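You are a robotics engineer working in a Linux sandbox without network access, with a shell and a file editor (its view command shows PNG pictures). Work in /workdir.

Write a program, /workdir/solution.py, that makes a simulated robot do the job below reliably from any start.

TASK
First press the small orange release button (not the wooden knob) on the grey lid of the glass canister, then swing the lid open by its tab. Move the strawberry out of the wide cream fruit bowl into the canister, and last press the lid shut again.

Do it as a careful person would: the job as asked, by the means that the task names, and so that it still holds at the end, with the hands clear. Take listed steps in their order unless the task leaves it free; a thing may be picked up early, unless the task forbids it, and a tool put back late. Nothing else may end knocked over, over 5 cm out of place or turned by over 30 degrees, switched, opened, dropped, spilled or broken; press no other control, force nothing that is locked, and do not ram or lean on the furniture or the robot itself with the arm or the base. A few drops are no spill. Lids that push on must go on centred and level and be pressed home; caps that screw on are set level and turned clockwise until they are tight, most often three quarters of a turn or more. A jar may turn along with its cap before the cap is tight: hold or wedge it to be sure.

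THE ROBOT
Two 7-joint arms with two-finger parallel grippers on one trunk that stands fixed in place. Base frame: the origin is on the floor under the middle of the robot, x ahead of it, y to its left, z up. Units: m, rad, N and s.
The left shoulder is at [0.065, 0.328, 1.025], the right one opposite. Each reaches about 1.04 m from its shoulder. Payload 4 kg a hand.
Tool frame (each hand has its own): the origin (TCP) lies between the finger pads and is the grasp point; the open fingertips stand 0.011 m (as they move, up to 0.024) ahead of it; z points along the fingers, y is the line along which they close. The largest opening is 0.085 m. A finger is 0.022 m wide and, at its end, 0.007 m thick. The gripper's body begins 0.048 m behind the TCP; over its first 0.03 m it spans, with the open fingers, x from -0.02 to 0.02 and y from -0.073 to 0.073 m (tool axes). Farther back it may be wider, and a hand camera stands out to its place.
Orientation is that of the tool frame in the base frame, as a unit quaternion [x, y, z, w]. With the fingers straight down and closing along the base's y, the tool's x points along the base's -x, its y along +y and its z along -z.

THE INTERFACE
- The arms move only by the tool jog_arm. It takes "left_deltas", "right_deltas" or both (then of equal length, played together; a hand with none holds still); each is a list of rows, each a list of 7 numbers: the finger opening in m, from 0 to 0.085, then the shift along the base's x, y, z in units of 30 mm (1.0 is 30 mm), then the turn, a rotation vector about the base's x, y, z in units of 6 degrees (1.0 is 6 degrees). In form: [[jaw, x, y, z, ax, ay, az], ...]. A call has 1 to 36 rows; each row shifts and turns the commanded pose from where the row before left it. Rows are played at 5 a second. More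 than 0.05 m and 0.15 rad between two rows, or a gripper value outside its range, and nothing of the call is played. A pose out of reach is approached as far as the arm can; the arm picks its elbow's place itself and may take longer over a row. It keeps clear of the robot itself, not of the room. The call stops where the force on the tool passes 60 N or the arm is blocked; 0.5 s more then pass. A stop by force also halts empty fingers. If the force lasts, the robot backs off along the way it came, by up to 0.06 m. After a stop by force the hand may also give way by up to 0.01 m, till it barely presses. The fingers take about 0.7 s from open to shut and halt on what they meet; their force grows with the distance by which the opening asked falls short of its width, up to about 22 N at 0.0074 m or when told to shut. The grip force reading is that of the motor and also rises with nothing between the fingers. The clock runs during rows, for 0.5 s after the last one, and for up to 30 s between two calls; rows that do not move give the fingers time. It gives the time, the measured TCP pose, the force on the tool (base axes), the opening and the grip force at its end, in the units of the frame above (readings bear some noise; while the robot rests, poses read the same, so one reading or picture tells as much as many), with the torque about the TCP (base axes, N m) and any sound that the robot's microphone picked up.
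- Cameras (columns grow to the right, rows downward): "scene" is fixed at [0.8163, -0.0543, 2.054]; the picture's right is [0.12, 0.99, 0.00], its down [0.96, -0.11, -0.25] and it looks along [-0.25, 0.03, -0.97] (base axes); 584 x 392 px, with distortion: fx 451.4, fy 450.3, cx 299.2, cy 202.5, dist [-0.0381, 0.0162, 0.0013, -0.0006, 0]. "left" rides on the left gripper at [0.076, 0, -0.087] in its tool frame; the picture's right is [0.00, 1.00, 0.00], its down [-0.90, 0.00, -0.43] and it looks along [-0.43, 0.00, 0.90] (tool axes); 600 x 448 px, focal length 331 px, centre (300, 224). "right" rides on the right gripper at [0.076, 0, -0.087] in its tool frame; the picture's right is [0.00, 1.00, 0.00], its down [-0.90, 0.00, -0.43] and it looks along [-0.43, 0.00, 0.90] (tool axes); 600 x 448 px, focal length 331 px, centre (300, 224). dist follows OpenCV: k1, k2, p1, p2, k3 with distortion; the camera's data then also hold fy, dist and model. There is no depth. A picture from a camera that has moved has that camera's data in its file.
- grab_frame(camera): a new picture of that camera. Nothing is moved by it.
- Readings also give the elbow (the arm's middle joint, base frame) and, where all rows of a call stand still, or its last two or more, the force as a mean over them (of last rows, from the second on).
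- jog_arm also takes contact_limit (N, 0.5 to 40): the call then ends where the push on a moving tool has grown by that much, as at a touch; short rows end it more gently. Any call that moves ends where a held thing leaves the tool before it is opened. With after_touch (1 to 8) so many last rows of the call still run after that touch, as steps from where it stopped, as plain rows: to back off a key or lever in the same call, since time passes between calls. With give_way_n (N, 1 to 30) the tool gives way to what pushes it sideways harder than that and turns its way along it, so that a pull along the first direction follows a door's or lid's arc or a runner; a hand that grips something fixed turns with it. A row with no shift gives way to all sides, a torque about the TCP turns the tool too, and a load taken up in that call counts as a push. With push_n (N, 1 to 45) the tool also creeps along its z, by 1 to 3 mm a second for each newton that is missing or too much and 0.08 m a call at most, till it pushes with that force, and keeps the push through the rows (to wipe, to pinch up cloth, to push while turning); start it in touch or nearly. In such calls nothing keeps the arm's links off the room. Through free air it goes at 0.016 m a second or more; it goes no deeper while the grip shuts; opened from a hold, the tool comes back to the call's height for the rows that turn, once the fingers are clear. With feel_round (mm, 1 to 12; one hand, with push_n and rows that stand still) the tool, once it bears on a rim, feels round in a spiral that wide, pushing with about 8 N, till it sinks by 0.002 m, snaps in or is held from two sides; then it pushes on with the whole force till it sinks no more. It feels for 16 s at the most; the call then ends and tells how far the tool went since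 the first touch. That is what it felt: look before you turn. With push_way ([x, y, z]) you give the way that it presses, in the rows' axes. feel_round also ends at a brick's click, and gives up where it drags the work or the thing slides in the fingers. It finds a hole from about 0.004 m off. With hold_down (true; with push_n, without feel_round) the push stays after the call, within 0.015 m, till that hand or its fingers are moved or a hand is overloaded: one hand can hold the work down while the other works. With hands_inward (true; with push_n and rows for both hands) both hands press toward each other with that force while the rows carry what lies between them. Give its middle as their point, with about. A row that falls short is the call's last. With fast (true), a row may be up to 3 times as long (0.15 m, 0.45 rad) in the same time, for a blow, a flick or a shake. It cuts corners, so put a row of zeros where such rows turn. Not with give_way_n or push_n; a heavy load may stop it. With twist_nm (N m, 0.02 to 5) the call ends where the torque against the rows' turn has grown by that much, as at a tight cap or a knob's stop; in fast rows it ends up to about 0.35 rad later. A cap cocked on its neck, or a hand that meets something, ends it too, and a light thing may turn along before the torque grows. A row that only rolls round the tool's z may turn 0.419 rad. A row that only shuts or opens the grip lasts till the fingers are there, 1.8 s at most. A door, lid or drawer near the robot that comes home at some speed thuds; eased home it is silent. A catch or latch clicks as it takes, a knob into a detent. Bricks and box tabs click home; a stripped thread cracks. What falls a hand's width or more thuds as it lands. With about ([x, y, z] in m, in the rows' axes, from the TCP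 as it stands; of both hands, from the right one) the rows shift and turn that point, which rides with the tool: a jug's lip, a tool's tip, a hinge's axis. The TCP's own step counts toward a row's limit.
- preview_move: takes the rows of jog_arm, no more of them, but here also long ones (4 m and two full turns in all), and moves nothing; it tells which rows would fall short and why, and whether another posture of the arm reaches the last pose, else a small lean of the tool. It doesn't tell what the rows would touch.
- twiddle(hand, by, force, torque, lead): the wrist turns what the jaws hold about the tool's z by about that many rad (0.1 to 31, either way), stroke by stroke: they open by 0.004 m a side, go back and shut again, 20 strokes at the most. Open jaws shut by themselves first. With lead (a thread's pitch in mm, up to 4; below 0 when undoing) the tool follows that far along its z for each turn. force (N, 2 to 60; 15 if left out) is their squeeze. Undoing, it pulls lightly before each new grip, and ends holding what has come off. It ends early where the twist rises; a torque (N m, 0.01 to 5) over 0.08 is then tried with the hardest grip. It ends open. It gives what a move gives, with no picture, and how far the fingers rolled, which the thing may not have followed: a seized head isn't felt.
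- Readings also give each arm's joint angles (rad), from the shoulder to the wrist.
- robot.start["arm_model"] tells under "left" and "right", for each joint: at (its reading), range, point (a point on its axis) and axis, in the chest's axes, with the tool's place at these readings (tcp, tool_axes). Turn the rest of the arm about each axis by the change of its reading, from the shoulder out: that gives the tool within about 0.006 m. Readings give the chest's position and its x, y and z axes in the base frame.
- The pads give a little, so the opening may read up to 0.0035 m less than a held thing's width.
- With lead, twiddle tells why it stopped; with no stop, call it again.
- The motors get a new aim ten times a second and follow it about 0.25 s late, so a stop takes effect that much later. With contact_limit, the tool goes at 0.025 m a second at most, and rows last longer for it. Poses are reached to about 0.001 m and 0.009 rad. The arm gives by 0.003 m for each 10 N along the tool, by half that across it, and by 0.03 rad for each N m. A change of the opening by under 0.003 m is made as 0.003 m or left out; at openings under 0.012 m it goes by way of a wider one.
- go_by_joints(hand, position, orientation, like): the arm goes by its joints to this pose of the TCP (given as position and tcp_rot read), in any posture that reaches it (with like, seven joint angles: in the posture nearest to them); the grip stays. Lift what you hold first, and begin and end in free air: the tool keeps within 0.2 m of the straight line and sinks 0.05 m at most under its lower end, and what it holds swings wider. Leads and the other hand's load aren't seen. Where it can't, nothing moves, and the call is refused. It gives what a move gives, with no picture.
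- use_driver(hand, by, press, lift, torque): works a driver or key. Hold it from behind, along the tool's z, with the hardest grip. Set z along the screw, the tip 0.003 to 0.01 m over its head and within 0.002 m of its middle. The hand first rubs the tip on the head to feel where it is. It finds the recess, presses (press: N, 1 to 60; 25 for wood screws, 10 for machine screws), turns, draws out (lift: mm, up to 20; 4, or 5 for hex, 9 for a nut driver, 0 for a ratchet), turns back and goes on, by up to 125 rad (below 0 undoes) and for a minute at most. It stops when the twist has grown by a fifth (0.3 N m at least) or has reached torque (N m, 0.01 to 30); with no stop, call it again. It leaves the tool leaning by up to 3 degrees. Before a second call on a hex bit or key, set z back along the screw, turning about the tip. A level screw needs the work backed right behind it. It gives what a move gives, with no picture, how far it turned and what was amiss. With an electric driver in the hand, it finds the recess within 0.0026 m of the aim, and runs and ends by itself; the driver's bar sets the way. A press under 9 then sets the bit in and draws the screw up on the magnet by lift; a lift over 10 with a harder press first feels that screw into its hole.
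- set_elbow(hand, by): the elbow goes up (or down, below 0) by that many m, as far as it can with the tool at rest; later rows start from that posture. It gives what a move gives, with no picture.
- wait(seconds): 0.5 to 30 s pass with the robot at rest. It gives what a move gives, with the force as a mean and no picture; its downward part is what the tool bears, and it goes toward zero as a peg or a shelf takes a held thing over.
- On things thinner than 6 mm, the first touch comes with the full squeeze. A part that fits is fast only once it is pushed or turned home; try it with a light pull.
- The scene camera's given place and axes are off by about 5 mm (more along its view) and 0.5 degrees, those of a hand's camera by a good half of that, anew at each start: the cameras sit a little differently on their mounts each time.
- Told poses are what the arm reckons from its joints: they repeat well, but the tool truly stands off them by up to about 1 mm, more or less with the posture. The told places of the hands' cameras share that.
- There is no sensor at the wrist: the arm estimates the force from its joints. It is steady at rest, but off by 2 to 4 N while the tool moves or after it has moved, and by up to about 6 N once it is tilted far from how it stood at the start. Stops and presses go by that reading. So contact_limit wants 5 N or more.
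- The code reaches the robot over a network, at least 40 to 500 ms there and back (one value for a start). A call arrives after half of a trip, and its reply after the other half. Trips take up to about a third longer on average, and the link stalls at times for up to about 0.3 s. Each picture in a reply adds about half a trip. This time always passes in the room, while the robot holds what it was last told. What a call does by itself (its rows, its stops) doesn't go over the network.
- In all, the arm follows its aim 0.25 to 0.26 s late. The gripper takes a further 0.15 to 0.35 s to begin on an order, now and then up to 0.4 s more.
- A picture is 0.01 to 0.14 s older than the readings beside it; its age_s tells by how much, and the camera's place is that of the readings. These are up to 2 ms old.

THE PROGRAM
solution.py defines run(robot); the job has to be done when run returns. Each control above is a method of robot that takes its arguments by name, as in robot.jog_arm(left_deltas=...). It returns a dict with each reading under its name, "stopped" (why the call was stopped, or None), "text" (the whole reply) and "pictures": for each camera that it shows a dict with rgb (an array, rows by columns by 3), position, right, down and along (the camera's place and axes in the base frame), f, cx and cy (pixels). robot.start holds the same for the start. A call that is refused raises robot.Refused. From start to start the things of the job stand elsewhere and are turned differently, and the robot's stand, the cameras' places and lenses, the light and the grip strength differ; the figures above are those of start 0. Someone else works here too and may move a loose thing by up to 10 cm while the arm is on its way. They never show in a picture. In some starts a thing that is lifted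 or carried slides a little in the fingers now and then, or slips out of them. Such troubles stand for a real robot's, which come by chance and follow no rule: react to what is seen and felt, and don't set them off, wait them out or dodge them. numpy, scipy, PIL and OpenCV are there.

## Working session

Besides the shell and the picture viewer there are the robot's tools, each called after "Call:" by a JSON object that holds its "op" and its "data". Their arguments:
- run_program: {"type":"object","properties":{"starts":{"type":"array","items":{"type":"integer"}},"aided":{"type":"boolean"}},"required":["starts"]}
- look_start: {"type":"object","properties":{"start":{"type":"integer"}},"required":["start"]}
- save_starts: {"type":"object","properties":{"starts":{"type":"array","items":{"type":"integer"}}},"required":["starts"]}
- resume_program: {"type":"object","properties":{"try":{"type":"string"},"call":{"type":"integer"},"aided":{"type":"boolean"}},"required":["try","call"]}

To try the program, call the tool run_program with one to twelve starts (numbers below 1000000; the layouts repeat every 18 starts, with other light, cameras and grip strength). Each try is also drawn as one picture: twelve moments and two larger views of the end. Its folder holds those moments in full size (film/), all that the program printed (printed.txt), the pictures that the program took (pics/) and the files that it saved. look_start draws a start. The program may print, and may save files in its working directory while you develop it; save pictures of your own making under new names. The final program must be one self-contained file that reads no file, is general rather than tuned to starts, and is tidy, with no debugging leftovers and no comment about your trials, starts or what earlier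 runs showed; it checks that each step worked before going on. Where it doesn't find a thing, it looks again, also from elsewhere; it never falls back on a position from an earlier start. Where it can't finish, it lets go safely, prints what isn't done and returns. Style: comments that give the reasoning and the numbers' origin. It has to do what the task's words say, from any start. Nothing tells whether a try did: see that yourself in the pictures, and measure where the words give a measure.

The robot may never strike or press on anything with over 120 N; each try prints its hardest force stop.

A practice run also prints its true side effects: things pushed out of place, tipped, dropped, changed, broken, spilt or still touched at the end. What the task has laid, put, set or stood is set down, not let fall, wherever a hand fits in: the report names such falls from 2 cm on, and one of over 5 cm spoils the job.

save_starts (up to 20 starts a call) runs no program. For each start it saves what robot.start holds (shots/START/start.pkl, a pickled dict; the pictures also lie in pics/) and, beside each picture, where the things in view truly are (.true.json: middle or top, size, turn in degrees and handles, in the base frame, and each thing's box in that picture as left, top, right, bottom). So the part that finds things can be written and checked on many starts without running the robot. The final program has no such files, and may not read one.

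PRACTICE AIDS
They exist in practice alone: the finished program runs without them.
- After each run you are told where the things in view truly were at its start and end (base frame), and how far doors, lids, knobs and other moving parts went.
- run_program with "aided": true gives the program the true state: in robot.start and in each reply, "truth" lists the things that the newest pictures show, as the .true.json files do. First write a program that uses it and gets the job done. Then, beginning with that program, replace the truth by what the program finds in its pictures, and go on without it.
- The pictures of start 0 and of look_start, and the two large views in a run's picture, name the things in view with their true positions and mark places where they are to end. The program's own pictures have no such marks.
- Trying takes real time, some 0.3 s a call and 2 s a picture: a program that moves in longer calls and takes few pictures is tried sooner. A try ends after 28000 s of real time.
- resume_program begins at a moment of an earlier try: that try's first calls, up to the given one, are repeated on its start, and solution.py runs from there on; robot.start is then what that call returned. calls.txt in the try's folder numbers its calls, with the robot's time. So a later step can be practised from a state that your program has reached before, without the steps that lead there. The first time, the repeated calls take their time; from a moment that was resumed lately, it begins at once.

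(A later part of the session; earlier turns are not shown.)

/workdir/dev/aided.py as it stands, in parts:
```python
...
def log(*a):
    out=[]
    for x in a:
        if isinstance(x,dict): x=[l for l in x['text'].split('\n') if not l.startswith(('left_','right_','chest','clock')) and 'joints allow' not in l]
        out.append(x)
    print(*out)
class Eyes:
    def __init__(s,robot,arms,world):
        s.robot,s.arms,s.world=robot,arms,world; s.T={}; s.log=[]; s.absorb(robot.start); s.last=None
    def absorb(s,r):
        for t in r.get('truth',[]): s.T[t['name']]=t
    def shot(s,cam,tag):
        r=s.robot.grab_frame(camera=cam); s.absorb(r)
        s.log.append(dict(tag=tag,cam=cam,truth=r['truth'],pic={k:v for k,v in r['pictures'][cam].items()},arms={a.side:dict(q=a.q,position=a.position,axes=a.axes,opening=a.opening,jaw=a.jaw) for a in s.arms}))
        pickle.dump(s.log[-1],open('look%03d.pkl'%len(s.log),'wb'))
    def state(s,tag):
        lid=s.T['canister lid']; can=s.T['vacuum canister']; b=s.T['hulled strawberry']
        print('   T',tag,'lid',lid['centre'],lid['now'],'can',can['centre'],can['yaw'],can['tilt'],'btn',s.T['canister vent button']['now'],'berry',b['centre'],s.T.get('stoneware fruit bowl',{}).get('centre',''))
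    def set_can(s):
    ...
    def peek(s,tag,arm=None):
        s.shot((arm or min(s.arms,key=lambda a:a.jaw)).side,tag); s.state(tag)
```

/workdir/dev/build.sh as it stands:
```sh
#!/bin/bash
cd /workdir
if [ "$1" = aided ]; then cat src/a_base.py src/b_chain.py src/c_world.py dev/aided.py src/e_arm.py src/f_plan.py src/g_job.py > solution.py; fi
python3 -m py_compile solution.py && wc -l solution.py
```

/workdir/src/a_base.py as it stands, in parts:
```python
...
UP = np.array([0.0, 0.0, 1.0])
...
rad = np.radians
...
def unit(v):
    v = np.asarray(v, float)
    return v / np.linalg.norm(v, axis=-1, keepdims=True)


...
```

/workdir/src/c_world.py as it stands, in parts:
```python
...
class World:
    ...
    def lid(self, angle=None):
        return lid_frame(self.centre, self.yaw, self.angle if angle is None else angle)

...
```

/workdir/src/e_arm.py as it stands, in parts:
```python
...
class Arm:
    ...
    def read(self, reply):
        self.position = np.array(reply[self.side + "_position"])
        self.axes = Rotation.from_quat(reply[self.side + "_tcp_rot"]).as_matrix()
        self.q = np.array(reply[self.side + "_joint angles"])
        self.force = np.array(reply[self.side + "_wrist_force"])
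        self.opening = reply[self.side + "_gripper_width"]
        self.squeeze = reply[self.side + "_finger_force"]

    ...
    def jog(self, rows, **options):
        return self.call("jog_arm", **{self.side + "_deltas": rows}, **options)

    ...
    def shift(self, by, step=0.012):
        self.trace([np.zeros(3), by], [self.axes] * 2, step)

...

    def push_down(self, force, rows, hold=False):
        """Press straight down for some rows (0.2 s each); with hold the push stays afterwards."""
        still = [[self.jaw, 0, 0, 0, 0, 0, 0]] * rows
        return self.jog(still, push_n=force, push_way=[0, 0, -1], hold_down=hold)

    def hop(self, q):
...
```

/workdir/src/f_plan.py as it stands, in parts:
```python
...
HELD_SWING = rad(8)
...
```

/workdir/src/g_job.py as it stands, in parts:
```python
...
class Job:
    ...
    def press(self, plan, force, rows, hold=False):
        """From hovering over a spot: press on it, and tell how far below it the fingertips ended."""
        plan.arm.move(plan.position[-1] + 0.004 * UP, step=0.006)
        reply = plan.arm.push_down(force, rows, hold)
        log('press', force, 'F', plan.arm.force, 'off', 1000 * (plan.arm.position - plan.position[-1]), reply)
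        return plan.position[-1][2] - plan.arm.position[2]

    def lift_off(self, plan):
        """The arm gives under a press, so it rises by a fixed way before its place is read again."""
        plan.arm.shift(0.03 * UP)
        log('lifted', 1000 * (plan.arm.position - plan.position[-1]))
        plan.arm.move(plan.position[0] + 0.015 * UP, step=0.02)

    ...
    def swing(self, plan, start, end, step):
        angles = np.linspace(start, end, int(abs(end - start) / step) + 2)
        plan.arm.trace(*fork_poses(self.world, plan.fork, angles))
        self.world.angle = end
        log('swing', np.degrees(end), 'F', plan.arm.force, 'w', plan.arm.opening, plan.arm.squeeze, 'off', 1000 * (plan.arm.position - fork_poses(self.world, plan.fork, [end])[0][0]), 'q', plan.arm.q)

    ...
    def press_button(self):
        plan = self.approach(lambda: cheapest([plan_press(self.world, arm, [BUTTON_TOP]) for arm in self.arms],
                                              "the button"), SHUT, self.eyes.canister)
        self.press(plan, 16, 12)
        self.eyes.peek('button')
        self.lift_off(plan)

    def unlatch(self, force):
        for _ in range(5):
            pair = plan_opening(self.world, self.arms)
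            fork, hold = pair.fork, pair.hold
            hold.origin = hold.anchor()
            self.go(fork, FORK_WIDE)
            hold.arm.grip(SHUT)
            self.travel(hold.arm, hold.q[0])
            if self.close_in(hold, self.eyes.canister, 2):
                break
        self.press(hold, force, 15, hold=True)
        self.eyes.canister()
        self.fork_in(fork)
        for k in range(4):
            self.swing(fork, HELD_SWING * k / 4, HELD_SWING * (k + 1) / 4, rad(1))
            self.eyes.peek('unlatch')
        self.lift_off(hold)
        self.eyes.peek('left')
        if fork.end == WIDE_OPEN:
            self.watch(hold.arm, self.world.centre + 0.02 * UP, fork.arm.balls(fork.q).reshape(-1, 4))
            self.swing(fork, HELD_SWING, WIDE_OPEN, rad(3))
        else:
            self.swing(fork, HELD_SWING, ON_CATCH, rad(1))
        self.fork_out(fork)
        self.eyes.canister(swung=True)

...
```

Call:
{"op": "run_program", "data": {"starts": [1,2], "aided": true}}

```text
start 1: the program ran to its end; ended at 210 s after 136 calls; force stops 0; side effects: none; picture: runs/016_start1/film.png
truly, at the start (base frame, m): canister vent button middle [0.562, -0.011, 1.067], slid to -0.0 (shut 0.0, open 0.003); canister lid middle [0.522, -0.015, 1.055], turned to -0.0 degrees (shut 0.0, open 100.0); hulled strawberry middle [0.834, 0.15, 0.936], turned -90.0 degrees; vacuum canister middle [0.521, -0.014, 0.979], turned 41.0 degrees; canister pump middle [0.511, -0.003, 1.115], slid to -0.0 (shut 0.0, open 0.028)
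truly, at the end (base frame, m): canister vent button middle [0.564, -0.013, 1.067], slid to -0.0 (shut 0.0, open 0.003); canister lid middle [0.524, -0.017, 1.055], turned to -0.0 degrees (shut 0.0, open 100.0); hulled strawberry middle [0.523, -0.01, 0.934], turned -129.0 degrees; vacuum canister middle [0.523, -0.016, 0.979], turned 41.0 degrees; canister pump middle [0.513, -0.005, 1.115], slid to -0.0 (shut 0.0, open 0.028)
truly, parts that move: canister vent button slides from 0 (shut) to 3 (open) mm: -0 at the start, -0 to 3 on the way, -0 at the end; canister lid turns from 0 (shut) to 100 (open) degrees: -0 at the start, -0 to 97 on the way, -0 at the end; canister pump slides from 0 (shut) to 28 (open) mm: -0 at the start, -0 to -0 on the way, -0 at the end; island top drawer slides from 0 (shut) to 440 (open) mm: 0 at the start, 0 to 0 on the way, 0 at the end
, 0.948]
swing 97.0 F [ 0.  -1.2  2.3] w 0.0141 0.1 off [-1.044  0.047 -0.381] q [ 0.419  0.11  -0.506  1.459  0.332  0.935 -0.246]
   T canister lid [0.473, 0.041, 1.12] 96.9 can [0.522, -0.016, 0.979] 41.0 0 btn -0.0 berry [0.834, 0.15, 0.936] [0.894, 0.15, 0.948]
   T berry lid [0.473, 0.041, 1.12] 96.9 can [0.522, -0.016, 0.979] 41.0 0 btn -0.0 berry [0.834, 0.15, 0.936] [0.894, 0.15, 0.948]
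   T berry lid [0.473, 0.041, 1.12] 96.9 can [0.522, -0.016, 0.979] 41.0 0 btn -0.0 berry [0.834, 0.15, 0.936] [0.894, 0.15, 0.948]
   T berry lid [0.473, 0.041, 1.12] 96.9 can [0.522, -0.016, 0.979] 41.0 0 btn -0.0 berry [0.834, 0.15, 0.936] [0.894, 0.15, 0.948]
at berry [0.1 1.4 1.5] [-0.578  0.108 -0.407]
grip 0.0276 1.3
lifted 0.0276 0.8
   T held lid [0.473, 0.041, 1.12] 96.9 can [0.522, -0.016, 0.979] 41.0 0 btn -0.0 berry [0.82, 0.158, 1.013] [0.894, 0.15, 0.948]
   T canister lid [0.473, 0.041, 1.12] 96.9 can [0.522, -0.016, 0.979] 41.0 0 btn -0.0 berry [0.525, -0.018, 1.088] [0.894, 0.15, 0.948]
   T canister lid [0.473, 0.041, 1.12] 96.9 can [0.522, -0.016, 0.979] 41.0 0 btn -0.0 berry [0.524, -0.017, 1.06] [0.894, 0.15, 0.948]
in [0.2 0.  1.2] 0.0276 1.3
   T in lid [0.473, 0.041, 1.12] 96.9 can [0.522, -0.016, 0.979] 41.0 0 btn -0.0 berry [0.522, -0.019, 0.996] [0.894, 0.15, 0.948]
   T berry lid [0.473, 0.041, 1.12] 97.0 can [0.523, -0.016, 0.979] 41.0 0 btn -0.0 berry [0.522, -0.01, 0.934] [0.894, 0.15, 0.948]
   T canister lid [0.473, 0.041, 1.12] 97.0 can [0.523, -0.016, 0.979] 41.0 0 btn -0.0 berry [0.522, -0.01, 0.934] [0.894, 0.15, 0.948]
swing 12.000000000000002 F [-1.5 -4.5 -2.3] w 0.0144 0.3 off [-0.331 -0.61   0.563] q [-0.737  1.417 -1.682  1.499  0.183  0.852 -0.175]
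swing 3.0000000000000004 F [-2.5 -4.6 -2.7] w 0.0144 0.1 off [-0.313 -0.703 -0.357] q [-0.74   1.555 -1.672  1.515  0.14   0.833 -0.143]
   T canister lid [0.523, -0.016, 1.058] 2.6 can [0.523, -0.016, 0.979] 41.0 0 btn -0.0 berry [0.522, -0.01, 0.934] [0.894, 0.15, 0.948]
   T canister lid [0.523, -0.016, 1.058] 2.6 can [0.523, -0.016, 0.979] 41.0 0 btn -0.0 berry [0.522, -0.01, 0.934] [0.894, 0.15, 0.948]
   T canister lid [0.523, -0.016, 1.058] 2.6 can [0.523, -0.016, 0.979] 41.0 0 btn -0.0 berry [0.522, -0.01, 0.934] [0.894, 0.15, 0.948]
press 30 F [-6.7 -8.9 28.9] off [ 0.632 -1.33  -6.358] ['heard: click']
lifted [ 0.132 -0.33   6.342]
   T canister lid [0.524, -0.017, 1.055] -0.0 can [0.523, -0.016, 0.979] 41.0 0 btn -0.0 berry [0.523, -0.01, 0.934] [0.894, 0.15, 0.948]

start 2: the program ran to its end; ended at 171 s after 120 calls; force stops 0; side effects: none; picture: runs/016_start2/film.png
truly, at the start (base frame, m): canister vent button middle [0.617, -0.039, 1.067], slid to -0.0 (shut 0.0, open 0.003); canister lid middle [0.577, -0.039, 1.055], turned to -0.0 degrees (shut 0.0, open 100.0); hulled strawberry middle [0.8, 0.007, 0.936], turned -90.0 degrees; vacuum canister middle [0.576, -0.038, 0.979], turned 36.0 degrees; canister pump middle [0.567, -0.026, 1.115], slid to -0.0 (shut 0.0, open 0.028)
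truly, at the end (base frame, m): canister vent button middle [0.621, -0.045, 1.067], slid to -0.0 (shut 0.0, open 0.003); canister lid middle [0.581, -0.045, 1.055], turned to -0.0 degrees (shut 0.0, open 100.0); hulled strawberry middle [0.586, -0.044, 0.935], turned -126.0 degrees; vacuum canister middle [0.58, -0.044, 0.979], turned 36.0 degrees; canister pump middle [0.571, -0.032, 1.115], slid to -0.0 (shut 0.0, open 0.028); stoneware fruit bowl middle [0.86, 0.007, 0.948], turned -90.0 degrees
truly, parts that move: canister vent button slides from 0 (shut) to 3 (open) mm: -0 at the start, -0 to 3 on the way, -0 at the end; canister lid turns from 0 (shut) to 100 (open) degrees: -0 at the start, -0 to 98.5 on the way, -0 at the end; canister pump slides from 0 (shut) to 28 (open) mm: -0 at the start, -0 to -0 on the way, -0 at the end
 [0.86, 0.007, 0.948]
swing 97.0 F [1.8 0.7 0.8] w 0.014 0.0 off [-0.188 -0.537  0.319] q [ 0.497  0.182 -0.326  1.367  0.325  0.944 -0.236]
   T canister lid [0.535, 0.019, 1.119] 98.4 can [0.58, -0.044, 0.979] 36.0 0 btn -0.0 berry [0.8, 0.007, 0.936] [0.86, 0.007, 0.948]
   T berry lid [0.535, 0.019, 1.119] 98.4 can [0.58, -0.044, 0.979] 36.0 0 btn -0.0 berry [0.8, 0.007, 0.936] [0.86, 0.007, 0.948]
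   T berry lid [0.535, 0.019, 1.119] 98.4 can [0.58, -0.044, 0.979] 36.0 0 btn -0.0 berry [0.8, 0.007, 0.936] [0.86, 0.007, 0.948]
   T berry lid [0.535, 0.019, 1.119] 98.4 can [0.58, -0.044, 0.979] 36.0 0 btn -0.0 berry [0.8, 0.007, 0.936] [0.86, 0.007, 0.948]
at berry [ 0.6 -1.4  1.4] [0.552 0.304 0.106]
grip 0.0275 2.4
lifted 0.0275 1.7
   T held lid [0.535, 0.019, 1.119] 98.4 can [0.58, -0.044, 0.979] 36.0 0 btn -0.0 berry [0.783, 0.0, 1.013] [0.86, 0.007, 0.948]
   T canister lid [0.535, 0.019, 1.119] 98.4 can [0.58, -0.044, 0.979] 36.0 0 btn -0.0 berry [0.581, -0.046, 1.087] [0.86, 0.007, 0.948]
   T canister lid [0.535, 0.019, 1.119] 98.4 can [0.58, -0.044, 0.979] 36.0 0 btn -0.0 berry [0.581, -0.046, 1.06] [0.86, 0.007, 0.948]
in [-0.4  0.5  1. ] 0.0275 1.4
   T in lid [0.535, 0.019, 1.119] 98.4 can [0.58, -0.044, 0.979] 36.0 0 btn -0.0 berry [0.582, -0.044, 0.996] [0.86, 0.007, 0.948]
   T berry lid [0.535, 0.019, 1.119] 98.5 can [0.58, -0.044, 0.979] 36.0 0 btn -0.0 berry [0.586, -0.044, 0.935] [0.86, 0.007, 0.948]
   T canister lid [0.535, 0.019, 1.119] 98.5 can [0.58, -0.044, 0.979] 36.0 0 btn -0.0 berry [0.586, -0.044, 0.935] [0.86, 0.007, 0.948]
swing 12.000000000000002 F [0.9 0.7 0.7] w 0.0144 0.3 off [-0.332 -0.018 -0.207] q [-0.616  1.166 -1.166  1.178 -0.415  1.201  0.237]
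swing 3.0000000000000004 F [2.2 1.3 0.7] w 0.0144 0.0 off [-0.241  0.728 -0.092] q [-0.623  1.288 -1.173  1.19  -0.468  1.204  0.269]
   T canister lid [0.58, -0.045, 1.058] 2.6 can [0.58, -0.044, 0.979] 36.0 0 btn -0.0 berry [0.586, -0.044, 0.935] [0.86, 0.007, 0.948]
   T canister lid [0.58, -0.045, 1.058] 2.6 can [0.58, -0.044, 0.979] 36.0 0 btn -0.0 berry [0.586, -0.044, 0.935] [0.86, 0.007, 0.948]
   T canister lid [0.58, -0.045, 1.058] 2.6 can [0.58, -0.044, 0.979] 36.0 0 btn -0.0 berry [0.586, -0.044, 0.935] [0.86, 0.007, 0.948]
press 30 F [-3.2 -4.9 29.9] off [ 0.592 -1.39  -6.258] ['heard: click']
lifted [ 0.192 -0.59   4.942]
   T canister lid [0.581, -0.045, 1.055] -0.0 can [0.58, -0.044, 0.979] 36.0 0 btn -0.0 berry [0.586, -0.044, 0.935] [0.86, 0.007, 0.948]
```

```bash
cd /workdir && head -24 runs/016_start2/printed.txt | cut -c1-150; ls runs/016_start2 | head -50 | tr '\n' ' '; du -sh runs/016_start2
```

```text
   T start lid [0.577, -0.039, 1.055] -0.0 can [0.576, -0.038, 0.979] 36.0 0 btn -0.0 berry [0.8, 0.007, 0.936] 
   T canister lid [0.577, -0.039, 1.055] -0.0 can [0.576, -0.038, 0.979] 36.0 0 btn -0.0 berry [0.8, 0.007, 0.936] [0.86, 0.007, 0.948]
   T canister lid [0.577, -0.039, 1.055] -0.0 can [0.576, -0.038, 0.979] 36.0 0 btn -0.0 berry [0.8, 0.007, 0.936] [0.86, 0.007, 0.948]
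   T canister lid [0.577, -0.039, 1.055] -0.0 can [0.576, -0.038, 0.979] 36.0 0 btn -0.0 berry [0.8, 0.007, 0.936] [0.86, 0.007, 0.948]
press 16 F [-0.5 -1.1 16. ] off [ 0.097 -0.239 -3.23 ] ['heard: click']
   T button lid [0.577, -0.039, 1.055] -0.0 can [0.576, -0.038, 0.979] 36.0 0 btn 0.003 berry [0.8, 0.007, 0.936] [0.86, 0.007, 0.948]
lifted [-0.303 -0.239 16.07 ]
   T canister lid [0.577, -0.039, 1.055] -0.0 can [0.576, -0.038, 0.979] 36.0 0 btn -0.0 berry [0.8, 0.007, 0.936] [0.86, 0.007, 0.948]
   T canister lid [0.577, -0.039, 1.055] -0.0 can [0.576, -0.038, 0.979] 36.0 0 btn -0.0 berry [0.8, 0.007, 0.936] [0.86, 0.007, 0.948]
press 30 F [-10.9  10.9  30.8] off [-0.429  0.472 -1.604] []
   T canister lid [0.577, -0.039, 1.055] -0.0 can [0.576, -0.038, 0.979] 36.0 0 btn -0.0 berry [0.8, 0.007, 0.936] [0.86, 0.007, 0.948]
swing 2.0 F [ 2.1  2.4 -4.1] w 0.0148 2.2 off [ 0.114 -0.665 -1.411] q [-0.476  0.969 -0.531  1.454 -1.18   1.312  0.733]
   T unlatch lid [0.577, -0.039, 1.055] -0.0 can [0.576, -0.038, 0.979] 36.0 0 btn -0.0 berry [0.8, 0.007, 0.936] [0.86, 0.007, 0.948]
swing 4.0 F [  2.6   3.1 -13.4] w 0.016 6.5 off [ 1.025 -0.861 -3.514] q [-0.473  0.944 -0.525  1.454 -1.169  1.3    0.728]
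   T unlatch lid [0.578, -0.039, 1.056] 0.1 can [0.577, -0.039, 0.98] 35.0 1 btn -0.0 berry [0.8, 0.007, 0.936] [0.86, 0.007, 0.948]
swing 6.000000000000001 F [ 1.3 -0.1 -4.4] w 0.0148 2.5 off [ 1.151 -2.115  3.1  ] q [-0.471  0.911 -0.524  1.442 -1.157  1.304  0.712]
   T unlatch lid [0.579, -0.041, 1.062] 4.7 can [0.578, -0.042, 0.98] 34.0 1 btn -0.0 berry [0.8, 0.007, 0.936] [0.86, 0.007, 0.948]
swing 8.0 F [ 2.5 -1.7 -5.1] w 0.0148 2.9 off [ 1.389 -2.028  2.437] q [-0.468  0.887 -0.518  1.44  -1.145  1.293  0.709]
   T unlatch lid [0.579, -0.041, 1.064] 6.5 can [0.579, -0.042, 0.98] 34.0 1 btn -0.0 berry [0.8, 0.007, 0.936] [0.86, 0.007, 0.948]
lifted [-0.629  0.772  7.896]
   T left lid [0.58, -0.044, 1.063] 6.8 can [0.58, -0.044, 0.979] 36.0 0 btn -0.0 berry [0.8, 0.007, 0.936] [0.86, 0.007, 0.948]
swing 97.0 F [1.8 0.7 0.8] w 0.014 0.0 off [-0.188 -0.537  0.319] q [ 0.497  0.182 -0.326  1.367  0.325  0.944 -0.236]
   T canister lid [0.535, 0.019, 1.119] 98.4 can [0.58, -0.044, 0.979] 36.0 0 btn -0.0 berry [0.8, 0.007, 0.936] [0.86, 0.007, 0.948]
   T berry lid [0.535, 0.019, 1.119] 98.4 can [0.58, -0.044, 0.979] 36.0 0 btn -0.0 berry [0.8, 0.007, 0.936] [0.86, 0.007, 0.948]
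calls.txt film film.png look001.pkl look002.pkl look003.pkl look004.pkl look005.pkl look006.pkl look007.pkl look008.pkl look009.pkl look010.pkl look011.pkl look012.pkl look013.pkl look014.pkl look015.pkl look016.pkl look017.pkl look018.pkl look019.pkl look020.pkl look021.pkl look022.pkl look023.pkl look024.pkl look025.pkl look026.pkl look027.pkl look028.pkl look029.pkl look030.pkl look031.pkl look032.pkl look033.pkl look034.pkl look035.pkl look036.pkl look037.pkl look038.pkl look039.pkl look040.pkl look041.pkl look042.pkl look043.pkl look044.pkl pics printed.txt solution.py 54M	runs/016_start2
```

View /workdir/runs/016_start2/film.png

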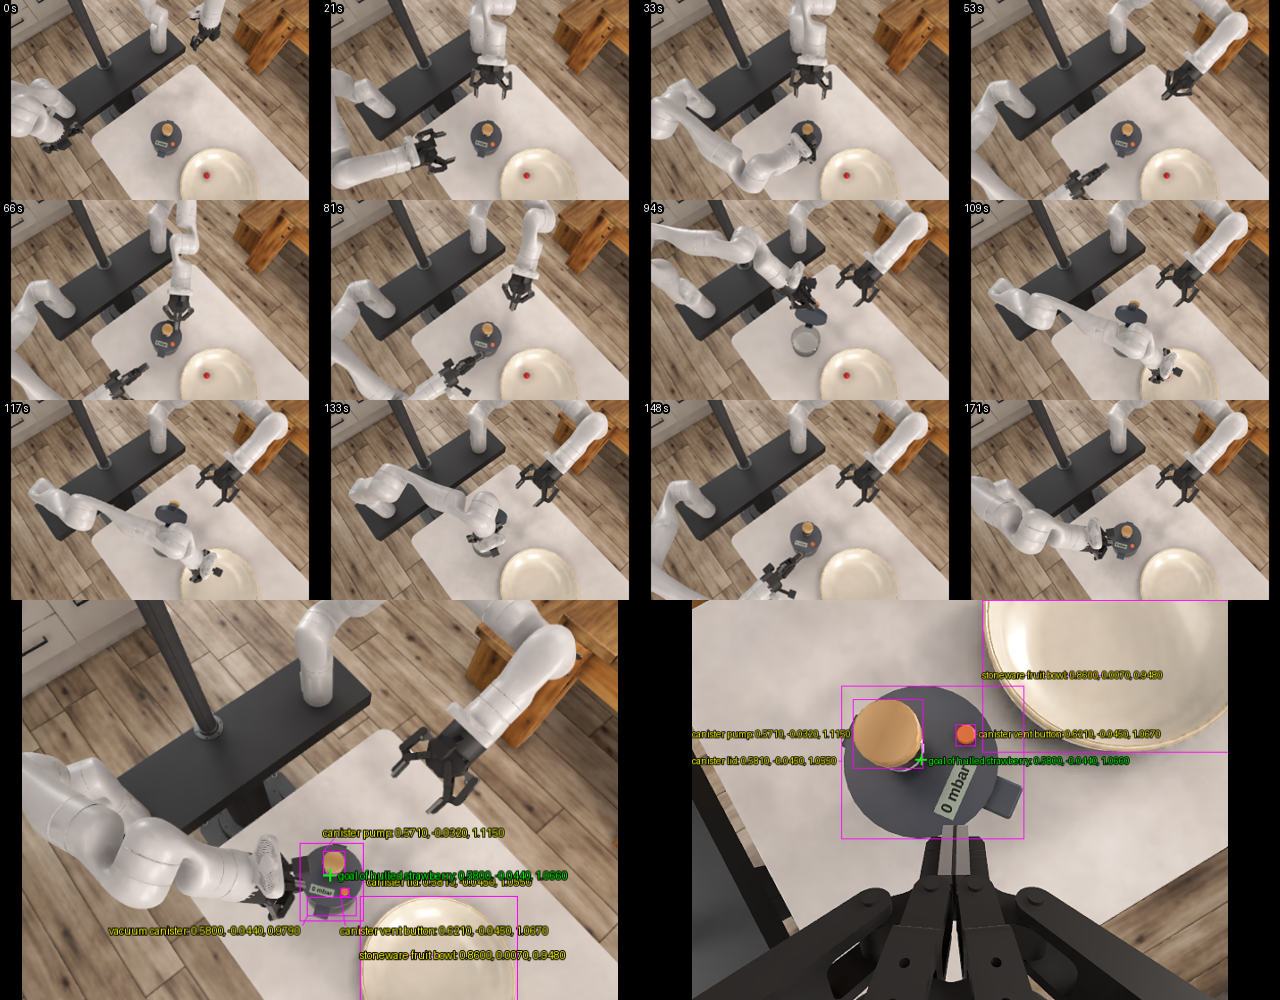

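```bash
cd /workdir && df -h . | tail -1 && python3 - <<'EOF'
s=open('src/e_arm.py').read()
s=s.replace('''    def push_down(self, force, rows, hold=False):
        """Press straight down for some rows (0.2 s each); with hold the push stays afterwards."""
        still = [[self.jaw, 0, 0, 0, 0, 0, 0]] * rows
        return self.jog(still, push_n=force, push_way=[0, 0, -1], hold_down=hold)
''','''    def press_way(self):
        """The way to press for a force straight down: the arm gives 2.5 times as much across the tool as along."""
        return unit(0.6 * self.axes[2, 2] * self.axes[:, 2] - UP)

    def push_down(self, force, rows, hold=False):
        """Press down for some rows (0.2 s each); with hold the push stays afterwards."""
        still = [[self.jaw, 0, 0, 0, 0, 0, 0]] * rows
        return self.jog(still, push_n=force, push_way=self.press_way().tolist(), hold_down=hold)
''')
open('src/e_arm.py','w').write(s)
s=open('src/g_job.py').read()
s=s.replace("plan.position[-1] + 0.004 * UP, step=0.006)","plan.position[-1] - 0.004 * plan.arm.press_way(), step=0.006)")
s=s.replace("def lift_off(self, plan):","def lift_off(self, plan, force):").replace("plan.arm.shift(0.03 * UP)","plan.arm.shift(-(0.008 + 0.001 * force) * plan.arm.press_way())")
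s=s.replace("self.eyes.peek('button')\n        self.lift_off(plan)","self.lift_off(plan, 16)").replace("self.lift_off(hold)","self.lift_off(hold, force)").replace("self.lift_off(plan)","self.lift_off(plan, 30)")
s=s.replace('''        for k in range(4):
            self.swing(fork, HELD_SWING * k / 4, HELD_SWING * (k + 1) / 4, rad(1))
            self.eyes.peek('unlatch')
''','''        log('fork in', fork.arm.force, fork.arm.opening, fork.arm.squeeze, 'spot', (hold.anchor() - self.world.centre) @ self.world.lid()[1])
        for k in range(8):
            self.swing(fork, HELD_SWING * k / 8, HELD_SWING * (k + 1) / 8, rad(1))
        self.eyes.peek('unlatch')
''')
s=s.replace("        self.eyes.peek('left')\n","")
open('src/g_job.py','w').write(s)
s=open('dev/aided.py').read()
s=s.replace("    print(*out)","    with open('log.txt','a') as f: print(*out,file=f)").replace("print('   T'","log('   T'").replace("for k,v in r['pictures'][cam].items()}","for k,v in r['pictures'][cam].items() if k!='rgb'}")
s=s.replace("pickle.dump(s.log[-1],open('look%03d.pkl'%len(s.log),'wb'))","pickle.dump(s.log,open('looks.pkl','wb'))")
s=s.replace("s.absorb(robot.start); s.last=None","s.absorb(robot.start); s.last=None; pickle.dump({k:v for k,v in robot.start.items() if k!='pictures'},open('start.pkl','wb'))")
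open('dev/aided.py','w').write(s)
EOF
dev/build.sh aided
```

```text
/dev/vda        252G  1.8G   80G   3% /
806 solution.py
```

Call:
{"op": "run_program", "data": {"starts": [3,4,5,6,7,8,9,10], "aided": true}}

```text
start 3: the program ran to its end; ended at 245 s after 152 calls; force stops 0; side effects: none; picture: runs/017_start3/film.png
truly, at the start (base frame, m): canister vent button middle [0.627, -0.124, 1.067], slid to -0.0 (shut 0.0, open 0.003); canister lid middle [0.601, -0.092, 1.055], turned to -0.0 degrees (shut 0.0, open 100.0); hulled strawberry middle [0.728, 0.163, 0.936], turned -45.0 degrees; vacuum canister middle [0.602, -0.091, 0.979], turned -16.0 degrees; canister pump middle [0.606, -0.077, 1.115], slid to -0.0 (shut 0.0, open 0.028)
truly, at the end (base frame, m): canister vent button middle [0.625, -0.127, 1.067], slid to -0.0 (shut 0.0, open 0.003); canister lid middle [0.601, -0.094, 1.055], turned to -0.0 degrees (shut 0.0, open 100.0); vacuum canister middle [0.602, -0.093, 0.979], turned -19.0 degrees; canister pump middle [0.606, -0.079, 1.115], slid to -0.0 (shut 0.0, open 0.028); stoneware fruit bowl middle [0.771, 0.205, 0.948], turned -45.0 degrees
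truly, parts that move: canister vent button slides from 0 (shut) to 3 (open) mm: -0 at the start, -0 to 3 on the way, -0 at the end; canister lid turns from 0 (shut) to 100 (open) degrees: -0 at the start, -0 to 97.8 on the way, -0 at the end; canister pump slides from 0 (shut) to 28 (open) mm: -0 at the start, -0 to -0 on the way, -0 at the end

start 4: the program ran to its end; ended at 213 s after 131 calls; force stops 0; side effects: none; picture: runs/017_start4/film.png
truly, at the start (base frame, m): canister vent button middle [0.577, -0.098, 1.067], slid to -0.0 (shut 0.0, open 0.003); canister lid middle [0.593, -0.06, 1.055], turned to -0.0 degrees (shut 0.0, open 100.0); hulled strawberry middle [0.821, 0.1, 0.936], turned -90.0 degrees; vacuum canister middle [0.594, -0.06, 0.979], turned -77.0 degrees; canister pump middle [0.609, -0.057, 1.115], slid to -0.0 (shut 0.0, open 0.028)
truly, at the end (base frame, m): canister vent button middle [0.576, -0.099, 1.067], slid to -0.0 (shut 0.0, open 0.003); canister lid middle [0.591, -0.06, 1.055], turned to -0.0 degrees (shut 0.0, open 100.0); vacuum canister middle [0.592, -0.06, 0.979], turned -75.0 degrees; canister pump middle [0.606, -0.056, 1.115], slid to -0.0 (shut 0.0, open 0.028); stoneware fruit bowl middle [0.881, 0.1, 0.948], turned -90.0 degrees
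truly, parts that move: canister vent button slides from 0 (shut) to 3 (open) mm: -0 at the start, -0 to 3 on the way, -0 at the end; canister lid turns from 0 (shut) to 100 (open) degrees: -0 at the start, -0 to 96.8 on the way, -0 at the end; canister pump slides from 0 (shut) to 28 (open) mm: -0 at the start, -0 to -0 on the way, -0 at the end

start 5: the program ran to its end; ended at 180 s after 123 calls; force stops 0; side effects: none; picture: runs/017_start5/film.png
truly, at the start (base frame, m): canister vent button middle [0.681, 0.061, 1.067], slid to -0.0 (shut 0.0, open 0.003); canister lid middle [0.64, 0.068, 1.055], turned to -0.0 degrees (shut 0.0, open 100.0); hulled strawberry middle [0.87, -0.049, 0.936], turned -135.0 degrees; vacuum canister middle [0.64, 0.069, 0.979], turned 27.0 degrees; canister pump middle [0.633, 0.082, 1.115], slid to -0.0 (shut 0.0, open 0.028)
truly, at the end (base frame, m): canister vent button middle [0.682, 0.06, 1.067], slid to -0.0 (shut 0.0, open 0.003); canister lid middle [0.642, 0.066, 1.055], turned to -0.0 degrees (shut 0.0, open 100.0); hulled strawberry middle [0.648, 0.05, 0.93], turned 60.0 degrees; vacuum canister middle [0.641, 0.067, 0.979], turned 27.0 degrees; canister pump middle [0.635, 0.081, 1.115], slid to -0.0 (shut 0.0, open 0.028); stoneware fruit bowl middle [0.913, -0.091, 0.948], turned -135.0 degrees
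truly, parts that move: canister vent button slides from 0 (shut) to 3 (open) mm: -0 at the start, -0 to 3 on the way, -0 at the end; canister lid turns from 0 (shut) to 100 (open) degrees: -0 at the start, -0 to 97.8 on the way, -0 at the end; canister pump slides from 0 (shut) to 28 (open) mm: -0 at the start, -0 to -0 on the way, -0 at the end

start 6: the program ran to its end; ended at 276 s after 161 calls; force stops 0; side effects: none; picture: runs/017_start6/film.png
truly, at the start (base frame, m): canister vent button middle [0.542, -0.039, 1.067], slid to -0.0 (shut 0.0, open 0.003); canister lid middle [0.575, -0.063, 1.055], turned to -0.0 degrees (shut 0.0, open 100.0); hulled strawberry middle [0.701, 0.135, 0.936], turned -45.0 degrees; vacuum canister middle [0.575, -0.064, 0.979], turned 179.0 degrees; canister pump middle [0.575, -0.079, 1.115], slid to -0.0 (shut 0.0, open 0.028); stoneware fruit bowl middle [0.743, 0.177, 0.948], turned -45.0 degrees
truly, at the end (base frame, m): canister vent button middle [0.539, -0.037, 1.067], slid to -0.0 (shut 0.0, open 0.003); canister lid middle [0.572, -0.062, 1.055], turned to -0.0 degrees (shut 0.0, open 100.0); vacuum canister middle [0.572, -0.062, 0.979], turned 180.0 degrees; canister pump middle [0.572, -0.077, 1.115], slid to -0.0 (shut 0.0, open 0.028); stoneware fruit bowl middle [0.743, 0.177, 0.948], turned -45.0 degrees
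truly, parts that move: canister vent button slides from 0 (shut) to 3 (open) mm: -0 at the start, -0 to 3 on the way, -0 at the end; canister lid turns from 0 (shut) to 100 (open) degrees: -0 at the start, -0 to 97.8 on the way, -0 at the end; canister pump slides from 0 (shut) to 28 (open) mm: -0 at the start, -0 to -0 on the way, -0 at the end

start 7: the program ran to its end; ended at 226 s after 141 calls; force stops 0; side effects: none; picture: runs/017_start7/film.png
truly, at the start (base frame, m): canister vent button middle [0.651, -0.152, 1.067], slid to -0.0 (shut 0.0, open 0.003); canister lid middle [0.69, -0.161, 1.055], turned to -0.0 degrees (shut 0.0, open 100.0); hulled strawberry middle [0.885, 0.175, 0.936], turned -45.0 degrees; vacuum canister middle [0.691, -0.162, 0.979], turned -156.0 degrees; canister pump middle [0.697, -0.176, 1.115], slid to -0.0 (shut 0.0, open 0.028)
truly, at the end (base frame, m): canister vent button middle [0.65, -0.152, 1.067], slid to -0.0 (shut 0.0, open 0.003); canister lid middle [0.69, -0.159, 1.055], turned to -0.0 degrees (shut 0.0, open 100.0); hulled strawberry middle [0.697, -0.16, 0.936], turned -4.0 degrees; vacuum canister middle [0.69, -0.16, 0.979], turned -154.0 degrees; canister pump middle [0.697, -0.173, 1.115], slid to -0.0 (shut 0.0, open 0.028); stoneware fruit bowl middle [0.928, 0.218, 0.948], turned -45.0 degrees
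truly, parts that move: canister vent button slides from 0 (shut) to 3 (open) mm: -0 at the start, -0 to 3 on the way, -0 at the end; canister lid turns from 0 (shut) to 100 (open) degrees: -0 at the start, -0 to 95.9 on the way, -0 at the end; canister pump slides from 0 (shut) to 28 (open) mm: -0 at the start, -0 to -0 on the way, -0 at the end

start 8: the program ran to its end; ended at 209 s after 121 calls; force stops 0; side effects: none; picture: runs/017_start8/film.png
truly, at the start (base frame, m): canister vent button middle [0.571, -0.087, 1.067], slid to -0.0 (shut 0.0, open 0.003); canister lid middle [0.576, -0.127, 1.055], turned to -0.0 degrees (shut 0.0, open 100.0); hulled strawberry middle [0.801, 0.189, 0.936], turned -45.0 degrees; vacuum canister middle [0.575, -0.128, 0.979], turned 132.0 degrees; canister pump middle [0.564, -0.138, 1.115], slid to -0.0 (shut 0.0, open 0.028)
truly, at the end (base frame, m): canister vent button middle [0.571, -0.086, 1.067], slid to -0.0 (shut 0.0, open 0.003); canister lid middle [0.578, -0.126, 1.055], turned to -0.0 degrees (shut 0.0, open 100.0); hulled strawberry middle [0.58, -0.151, 0.934], turned -126.0 degrees; vacuum canister middle [0.577, -0.127, 0.979], turned 135.0 degrees; canister pump middle [0.566, -0.138, 1.115], slid to -0.0 (shut 0.0, open 0.028); stoneware fruit bowl middle [0.844, 0.231, 0.948], turned -45.0 degrees
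truly, parts that move: canister vent button slides from 0 (shut) to 3 (open) mm: -0 at the start, -0 to 3 on the way, -0 at the end; canister lid turns from 0 (shut) to 100 (open) degrees: -0 at the start, -0 to 96.2 on the way, -0 at the end; canister pump slides from 0 (shut) to 28 (open) mm: -0 at the start, -0 to -0 on the way, -0 at the end

start 9: the program ran to its end; ended at 190 s after 127 calls; force stops 0; side effects: none; picture: runs/017_start9/film.png
truly, at the start (base frame, m): canister vent button middle [0.532, 0.078, 1.067], slid to -0.0 (shut 0.0, open 0.003); canister lid middle [0.493, 0.087, 1.055], turned to -0.0 degrees (shut 0.0, open 100.0); hulled strawberry middle [0.913, -0.135, 0.936], turned -135.0 degrees; vacuum canister middle [0.492, 0.088, 0.979], turned 24.0 degrees; canister pump middle [0.486, 0.101, 1.115], slid to -0.0 (shut 0.0, open 0.028)
truly, at the end (base frame, m): canister vent button middle [0.534, 0.078, 1.067], slid to -0.0 (shut 0.0, open 0.003); canister lid middle [0.494, 0.087, 1.055], turned to -0.0 degrees (shut 0.0, open 100.0); hulled strawberry middle [0.497, 0.086, 0.935], turned -169.0 degrees; vacuum canister middle [0.493, 0.088, 0.979], turned 23.0 degrees; canister pump middle [0.487, 0.101, 1.115], slid to -0.0 (shut 0.0, open 0.028)
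truly, parts that move: canister vent button slides from 0 (shut) to 3 (open) mm: -0 at the start, -0 to 3 on the way, -0 at the end; canister lid turns from 0 (shut) to 100 (open) degrees: -0 at the start, -0 to 97.2 on the way, -0 at the end; canister pump slides from 0 (shut) to 28 (open) mm: -0 at the start, -0 to -0 on the way, -0 at the end

start 10: the program ran to its end; ended at 121 s after 79 calls; force stops 0; side effects: vacuum canister was pushed out of place; picture: runs/017_start10/film.png
truly, at the start (base frame, m): canister vent button middle [0.618, -0.152, 1.067], slid to -0.0 (shut 0.0, open 0.003); canister lid middle [0.654, -0.133, 1.055], turned to -0.0 degrees (shut 0.0, open 100.0); hulled strawberry middle [0.737, 0.171, 0.936], turned -45.0 degrees; vacuum canister middle [0.655, -0.133, 0.979], turned -116.0 degrees; canister pump middle [0.668, -0.139, 1.115], slid to -0.0 (shut 0.0, open 0.028)
truly, at the end (base frame, m): canister vent button middle [0.561, -0.098, 1.067], slid to -0.0 (shut 0.0, open 0.003); canister lid middle [0.6, -0.085, 1.055], turned to -0.0 degrees (shut 0.0, open 100.0); hulled strawberry middle [0.737, 0.171, 0.936], turned -45.0 degrees; vacuum canister middle [0.6, -0.086, 0.979], turned -125.0 degrees; canister pump middle [0.613, -0.094, 1.115], slid to -0.0 (shut 0.0, open 0.028); stoneware fruit bowl middle [0.779, 0.214, 0.948], turned -45.0 degrees
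truly, parts that move: canister vent button slides from 0 (shut) to 3 (open) mm: -0 at the start, -0 to 3 on the way, -0 at the end; canister lid turns from 0 (shut) to 100 (open) degrees: -0 at the start, -0 to 0.2 on the way, -0 at the end; canister pump slides from 0 (shut) to 28 (open) mm: -0 at the start, -0 to -0 on the way, -0 at the end
Not done: no arm can get at the strawberry
```

```bash
cd /workdir; cat > dev/unl.py <<'EOF'
import sys,re
for f in sys.argv[1:]:
    L=open(f+'/log.txt').read().split('\n')
    i=[k for k,l in enumerate(L) if l.startswith('fork in')]
    for i in i:
        num=lambda s:[float(x) for x in re.findall(r'-?\d+\.?\d*(?:e-?\d+)?',s)]
        p=[l for l in L[:i] if l.startswith('press')]
        n=num(L[i]); print(f[5:],'spot',n[-3:-1],'hold',p[-1][6:].split('off')[0],'btn',p[0].split(']')[-2][-8:],'F0',n[2],n[3])
        sw=[num(l) for l in L[i+1:i+9] if l.startswith('swing')]
        print('    load',[round(n[2]-s[3]) for s in sw],'w',[round((s[4]-0.014)*1e4) for s in sw],'sq',[round(s[5]) for s in sw], L[i+9][13:80])
EOF
python3 dev/unl.py runs/017*; cut -c1-170 runs/017_start10/log.txt | tail -22
```

```text
017_start10 spot [-0.042, -0.031] hold 30 F [  6.4 -11.5  27.9]  btn : click' F0 0.0 0.014
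    load [1, 4, 10, 12, 13, 14, 14, 14] w [0, 4, 16, 20, 20, 24, 24, 24] sq [0, 2, 4, 6, 6, 6, 7, 7] lid [0.658, -0.13, 1.058] 0.2 can [0.655, -0.132, 0.982] -112.0 3 b
017_start3 spot [-0.042, -0.031] hold 30 F [ 5.6  1.2 30.1]  btn : click' F0 4.0 0.0141
    load [1, 3, 6, 9, 11, 14, 7, 8] w [1, 1, 7, 7, 11, 11, 7, 7] sq [0, 0, 3, 4, 5, 6, 3, 3] lid [0.598, -0.085, 1.064] 5.3 can [0.601, -0.089, 0.982] -16.0 4 b
017_start4 spot [-0.042, 0.031] hold 30 F [ 0.3 10.7 28. ]  btn : click' F0 -2.6 0.014
    load [0, 1, 8, 10, 11, 5, 6, 6] w [0, 0, 8, 12, 16, 8, 8, 8] sq [0, 1, 3, 4, 5, 4, 3, 4] lid [0.596, -0.063, 1.063] 5.5 can [0.595, -0.061, 0.98] -78.0 1 bt
017_start5 spot [-0.042, 0.031] hold 30 F [ 2.9 -1.2 31.2]  btn : click' F0 4.1 0.014
    load [0, 2, 5, 8, 10, 12, 7, 7] w [0, 0, 4, 8, 12, 12, 8, 8] sq [0, 0, 3, 3, 3, 5, 3, 3] lid [0.64, 0.074, 1.062] 4.2 can [0.64, 0.071, 0.981] 26.0 2 btn -0
017_start6 spot [-0.042, 0.031] hold 30 F [ 4.7 -5.2 31.1]  btn : click' F0 -2.3 0.0147
    load [3, 3, 6, 10, 12, 10, 10, 10] w [4, 4, 7, 17, 20, 17, 17, 17] sq [0, 0, 2, 3, 5, 3, 3, 3] lid [0.566, -0.069, 1.064] 4.6 can [0.57, -0.067, 0.982] 177.0 4 bt
017_start7 spot [-0.042, 0.031] hold 30 F [ 2.1  3.7 30.2]  btn : click' F0 1.1 0.014
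    load [-1, 0, 4, 6, 8, 4, 5, 4] w [0, 0, 4, 9, 12, 12, 9, 9] sq [0, 0, 2, 3, 3, 4, 3, 3] lid [0.689, -0.167, 1.062] 4.4 can [0.69, -0.165, 0.981] -157.0 2 b
017_start8 spot [-0.042, 0.031] hold 30 F [ 0.9  2.3 30.4]  btn : click' F0 0.6 0.0141
    load [1, 6, 9, 12, 7, 7, 9, 8] w [1, 4, 12, 15, 8, 8, 8, 8] sq [0, 3, 5, 5, 3, 3, 3, 3] lid [0.575, -0.128, 1.062] 6.4 can [0.575, -0.128, 0.979] 132.0 0 b
017_start9 spot [-0.042, 0.031] hold 30 F [ 0.9 -2.4 32.6]  btn : click' F0 1.7 0.014
    load [-1, 0, 4, 8, 10, 6, 6, 6] w [0, 0, 8, 16, 16, 12, 12, 12] sq [0, 1, 2, 3, 5, 2, 3, 3] lid [0.494, 0.092, 1.062] 4.8 can [0.493, 0.09, 0.981] 22.0 2 btn -
lifted [2.848 2.496 7.138]
   T canister lid [0.654, -0.133, 1.055] -0.0 can [0.655, -0.133, 0.979] -116.0 0 btn -0.0 berry [0.737, 0.171, 0.936] [0.779, 0.214, 0.948]
   T canister lid [0.654, -0.133, 1.055] -0.0 can [0.655, -0.133, 0.979] -116.0 0 btn -0.0 berry [0.737, 0.171, 0.936] [0.779, 0.214, 0.948]
press 30 F [  6.4 -11.5  27.9] off [-0.56   3.824 -4.227] []
   T canister lid [0.654, -0.132, 1.055] -0.0 can [0.655, -0.133, 0.979] -115.0 0 btn -0.0 berry [0.737, 0.171, 0.936] [0.779, 0.214, 0.948]
fork in [4.4 0.1 0. ] 0.014 0.1 spot [-0.042 -0.031  0.009]
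swing 1.0 F [ 5.3  0.2 -0.7] w 0.014 0.1 off [0.083 0.322 0.481] q [-0.55   0.77  -0.648  2.197 -2.051  1.054  1.518]
swing 2.0 F [ 6.5  1.9 -3.9] w 0.0144 1.8 off [-0.011 -0.135 -0.837] q [-0.553  0.763 -0.653  2.196 -2.049  1.047  1.494]
swing 3.0000000000000004 F [ 6.6  2.1 -9.7] w 0.0156 4.5 off [ 0.354  0.227 -2.452] q [-0.555  0.749 -0.656  2.196 -2.053  1.031  1.466]
swing 4.0 F [  6.9   2.  -12. ] w 0.016 6.0 off [ 0.577  0.409 -2.864] q [-0.557  0.745 -0.66   2.194 -2.054  1.028  1.447]
swing 5.0 F [  7.    1.4 -13.2] w 0.016 6.3 off [ 0.959  0.31  -2.673] q [-0.562  0.728 -0.667  2.192 -2.054  1.011  1.408]
swing 6.000000000000001 F [  7.9   1.6 -14.1] w 0.0164 6.5 off [ 1.499 -0.671 -3.977] q [-0.571  0.724 -0.672  2.183 -2.035  1.     1.372]
swing 7.0 F [  7.7   1.7 -14.1] w 0.0164 6.9 off [ 1.299 -0.732 -6.276] q [-0.572  0.714 -0.677  2.183 -2.039  0.986  1.347]
swing 8.0 F [  7.8   1.7 -14.4] w 0.0164 6.6 off [ 1.157 -1.074 -8.268] q [-0.579  0.705 -0.684  2.178 -2.03   0.969  1.312]
   T unlatch lid [0.658, -0.13, 1.058] 0.2 can [0.655, -0.132, 0.982] -112.0 3 btn -0.0 berry [0.737, 0.171, 0.936] [0.779, 0.214, 0.948]
lifted [0.24  1.124 0.173]
swing 97.0 F [ 2.9  0.9 -0.8] w 0.014 0.1 off [ 0.356 -0.312 -1.321] q [-0.511  0.756 -0.578  1.192 -1.115  1.098 -1.484]
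   T canister lid [0.628, -0.112, 1.055] -0.0 can [0.629, -0.112, 0.979] -125.0 0 btn -0.0 berry [0.737, 0.171, 0.936] [0.779, 0.214, 0.948]
   T canister lid [0.628, -0.112, 1.055] -0.0 can [0.629, -0.112, 0.979] -125.0 0 btn -0.0 berry [0.737, 0.171, 0.936] [0.779, 0.214, 0.948]
swing 97.0 F [3.7 0.4 1.1] w 0.014 0.1 off [0.782 0.116 0.232] q [-0.768  0.742 -0.949  1.667 -1.529  0.73  -0.922]
   T canister lid [0.6, -0.085, 1.055] -0.0 can [0.6, -0.086, 0.979] -125.0 0 btn -0.0 berry [0.737, 0.171, 0.936] [0.779, 0.214, 0.948]
   T berry lid [0.6, -0.085, 1.055] -0.0 can [0.6, -0.086, 0.979] -125.0 0 btn -0.0 berry [0.737, 0.171, 0.936] [0.779, 0.214, 0.948]
```

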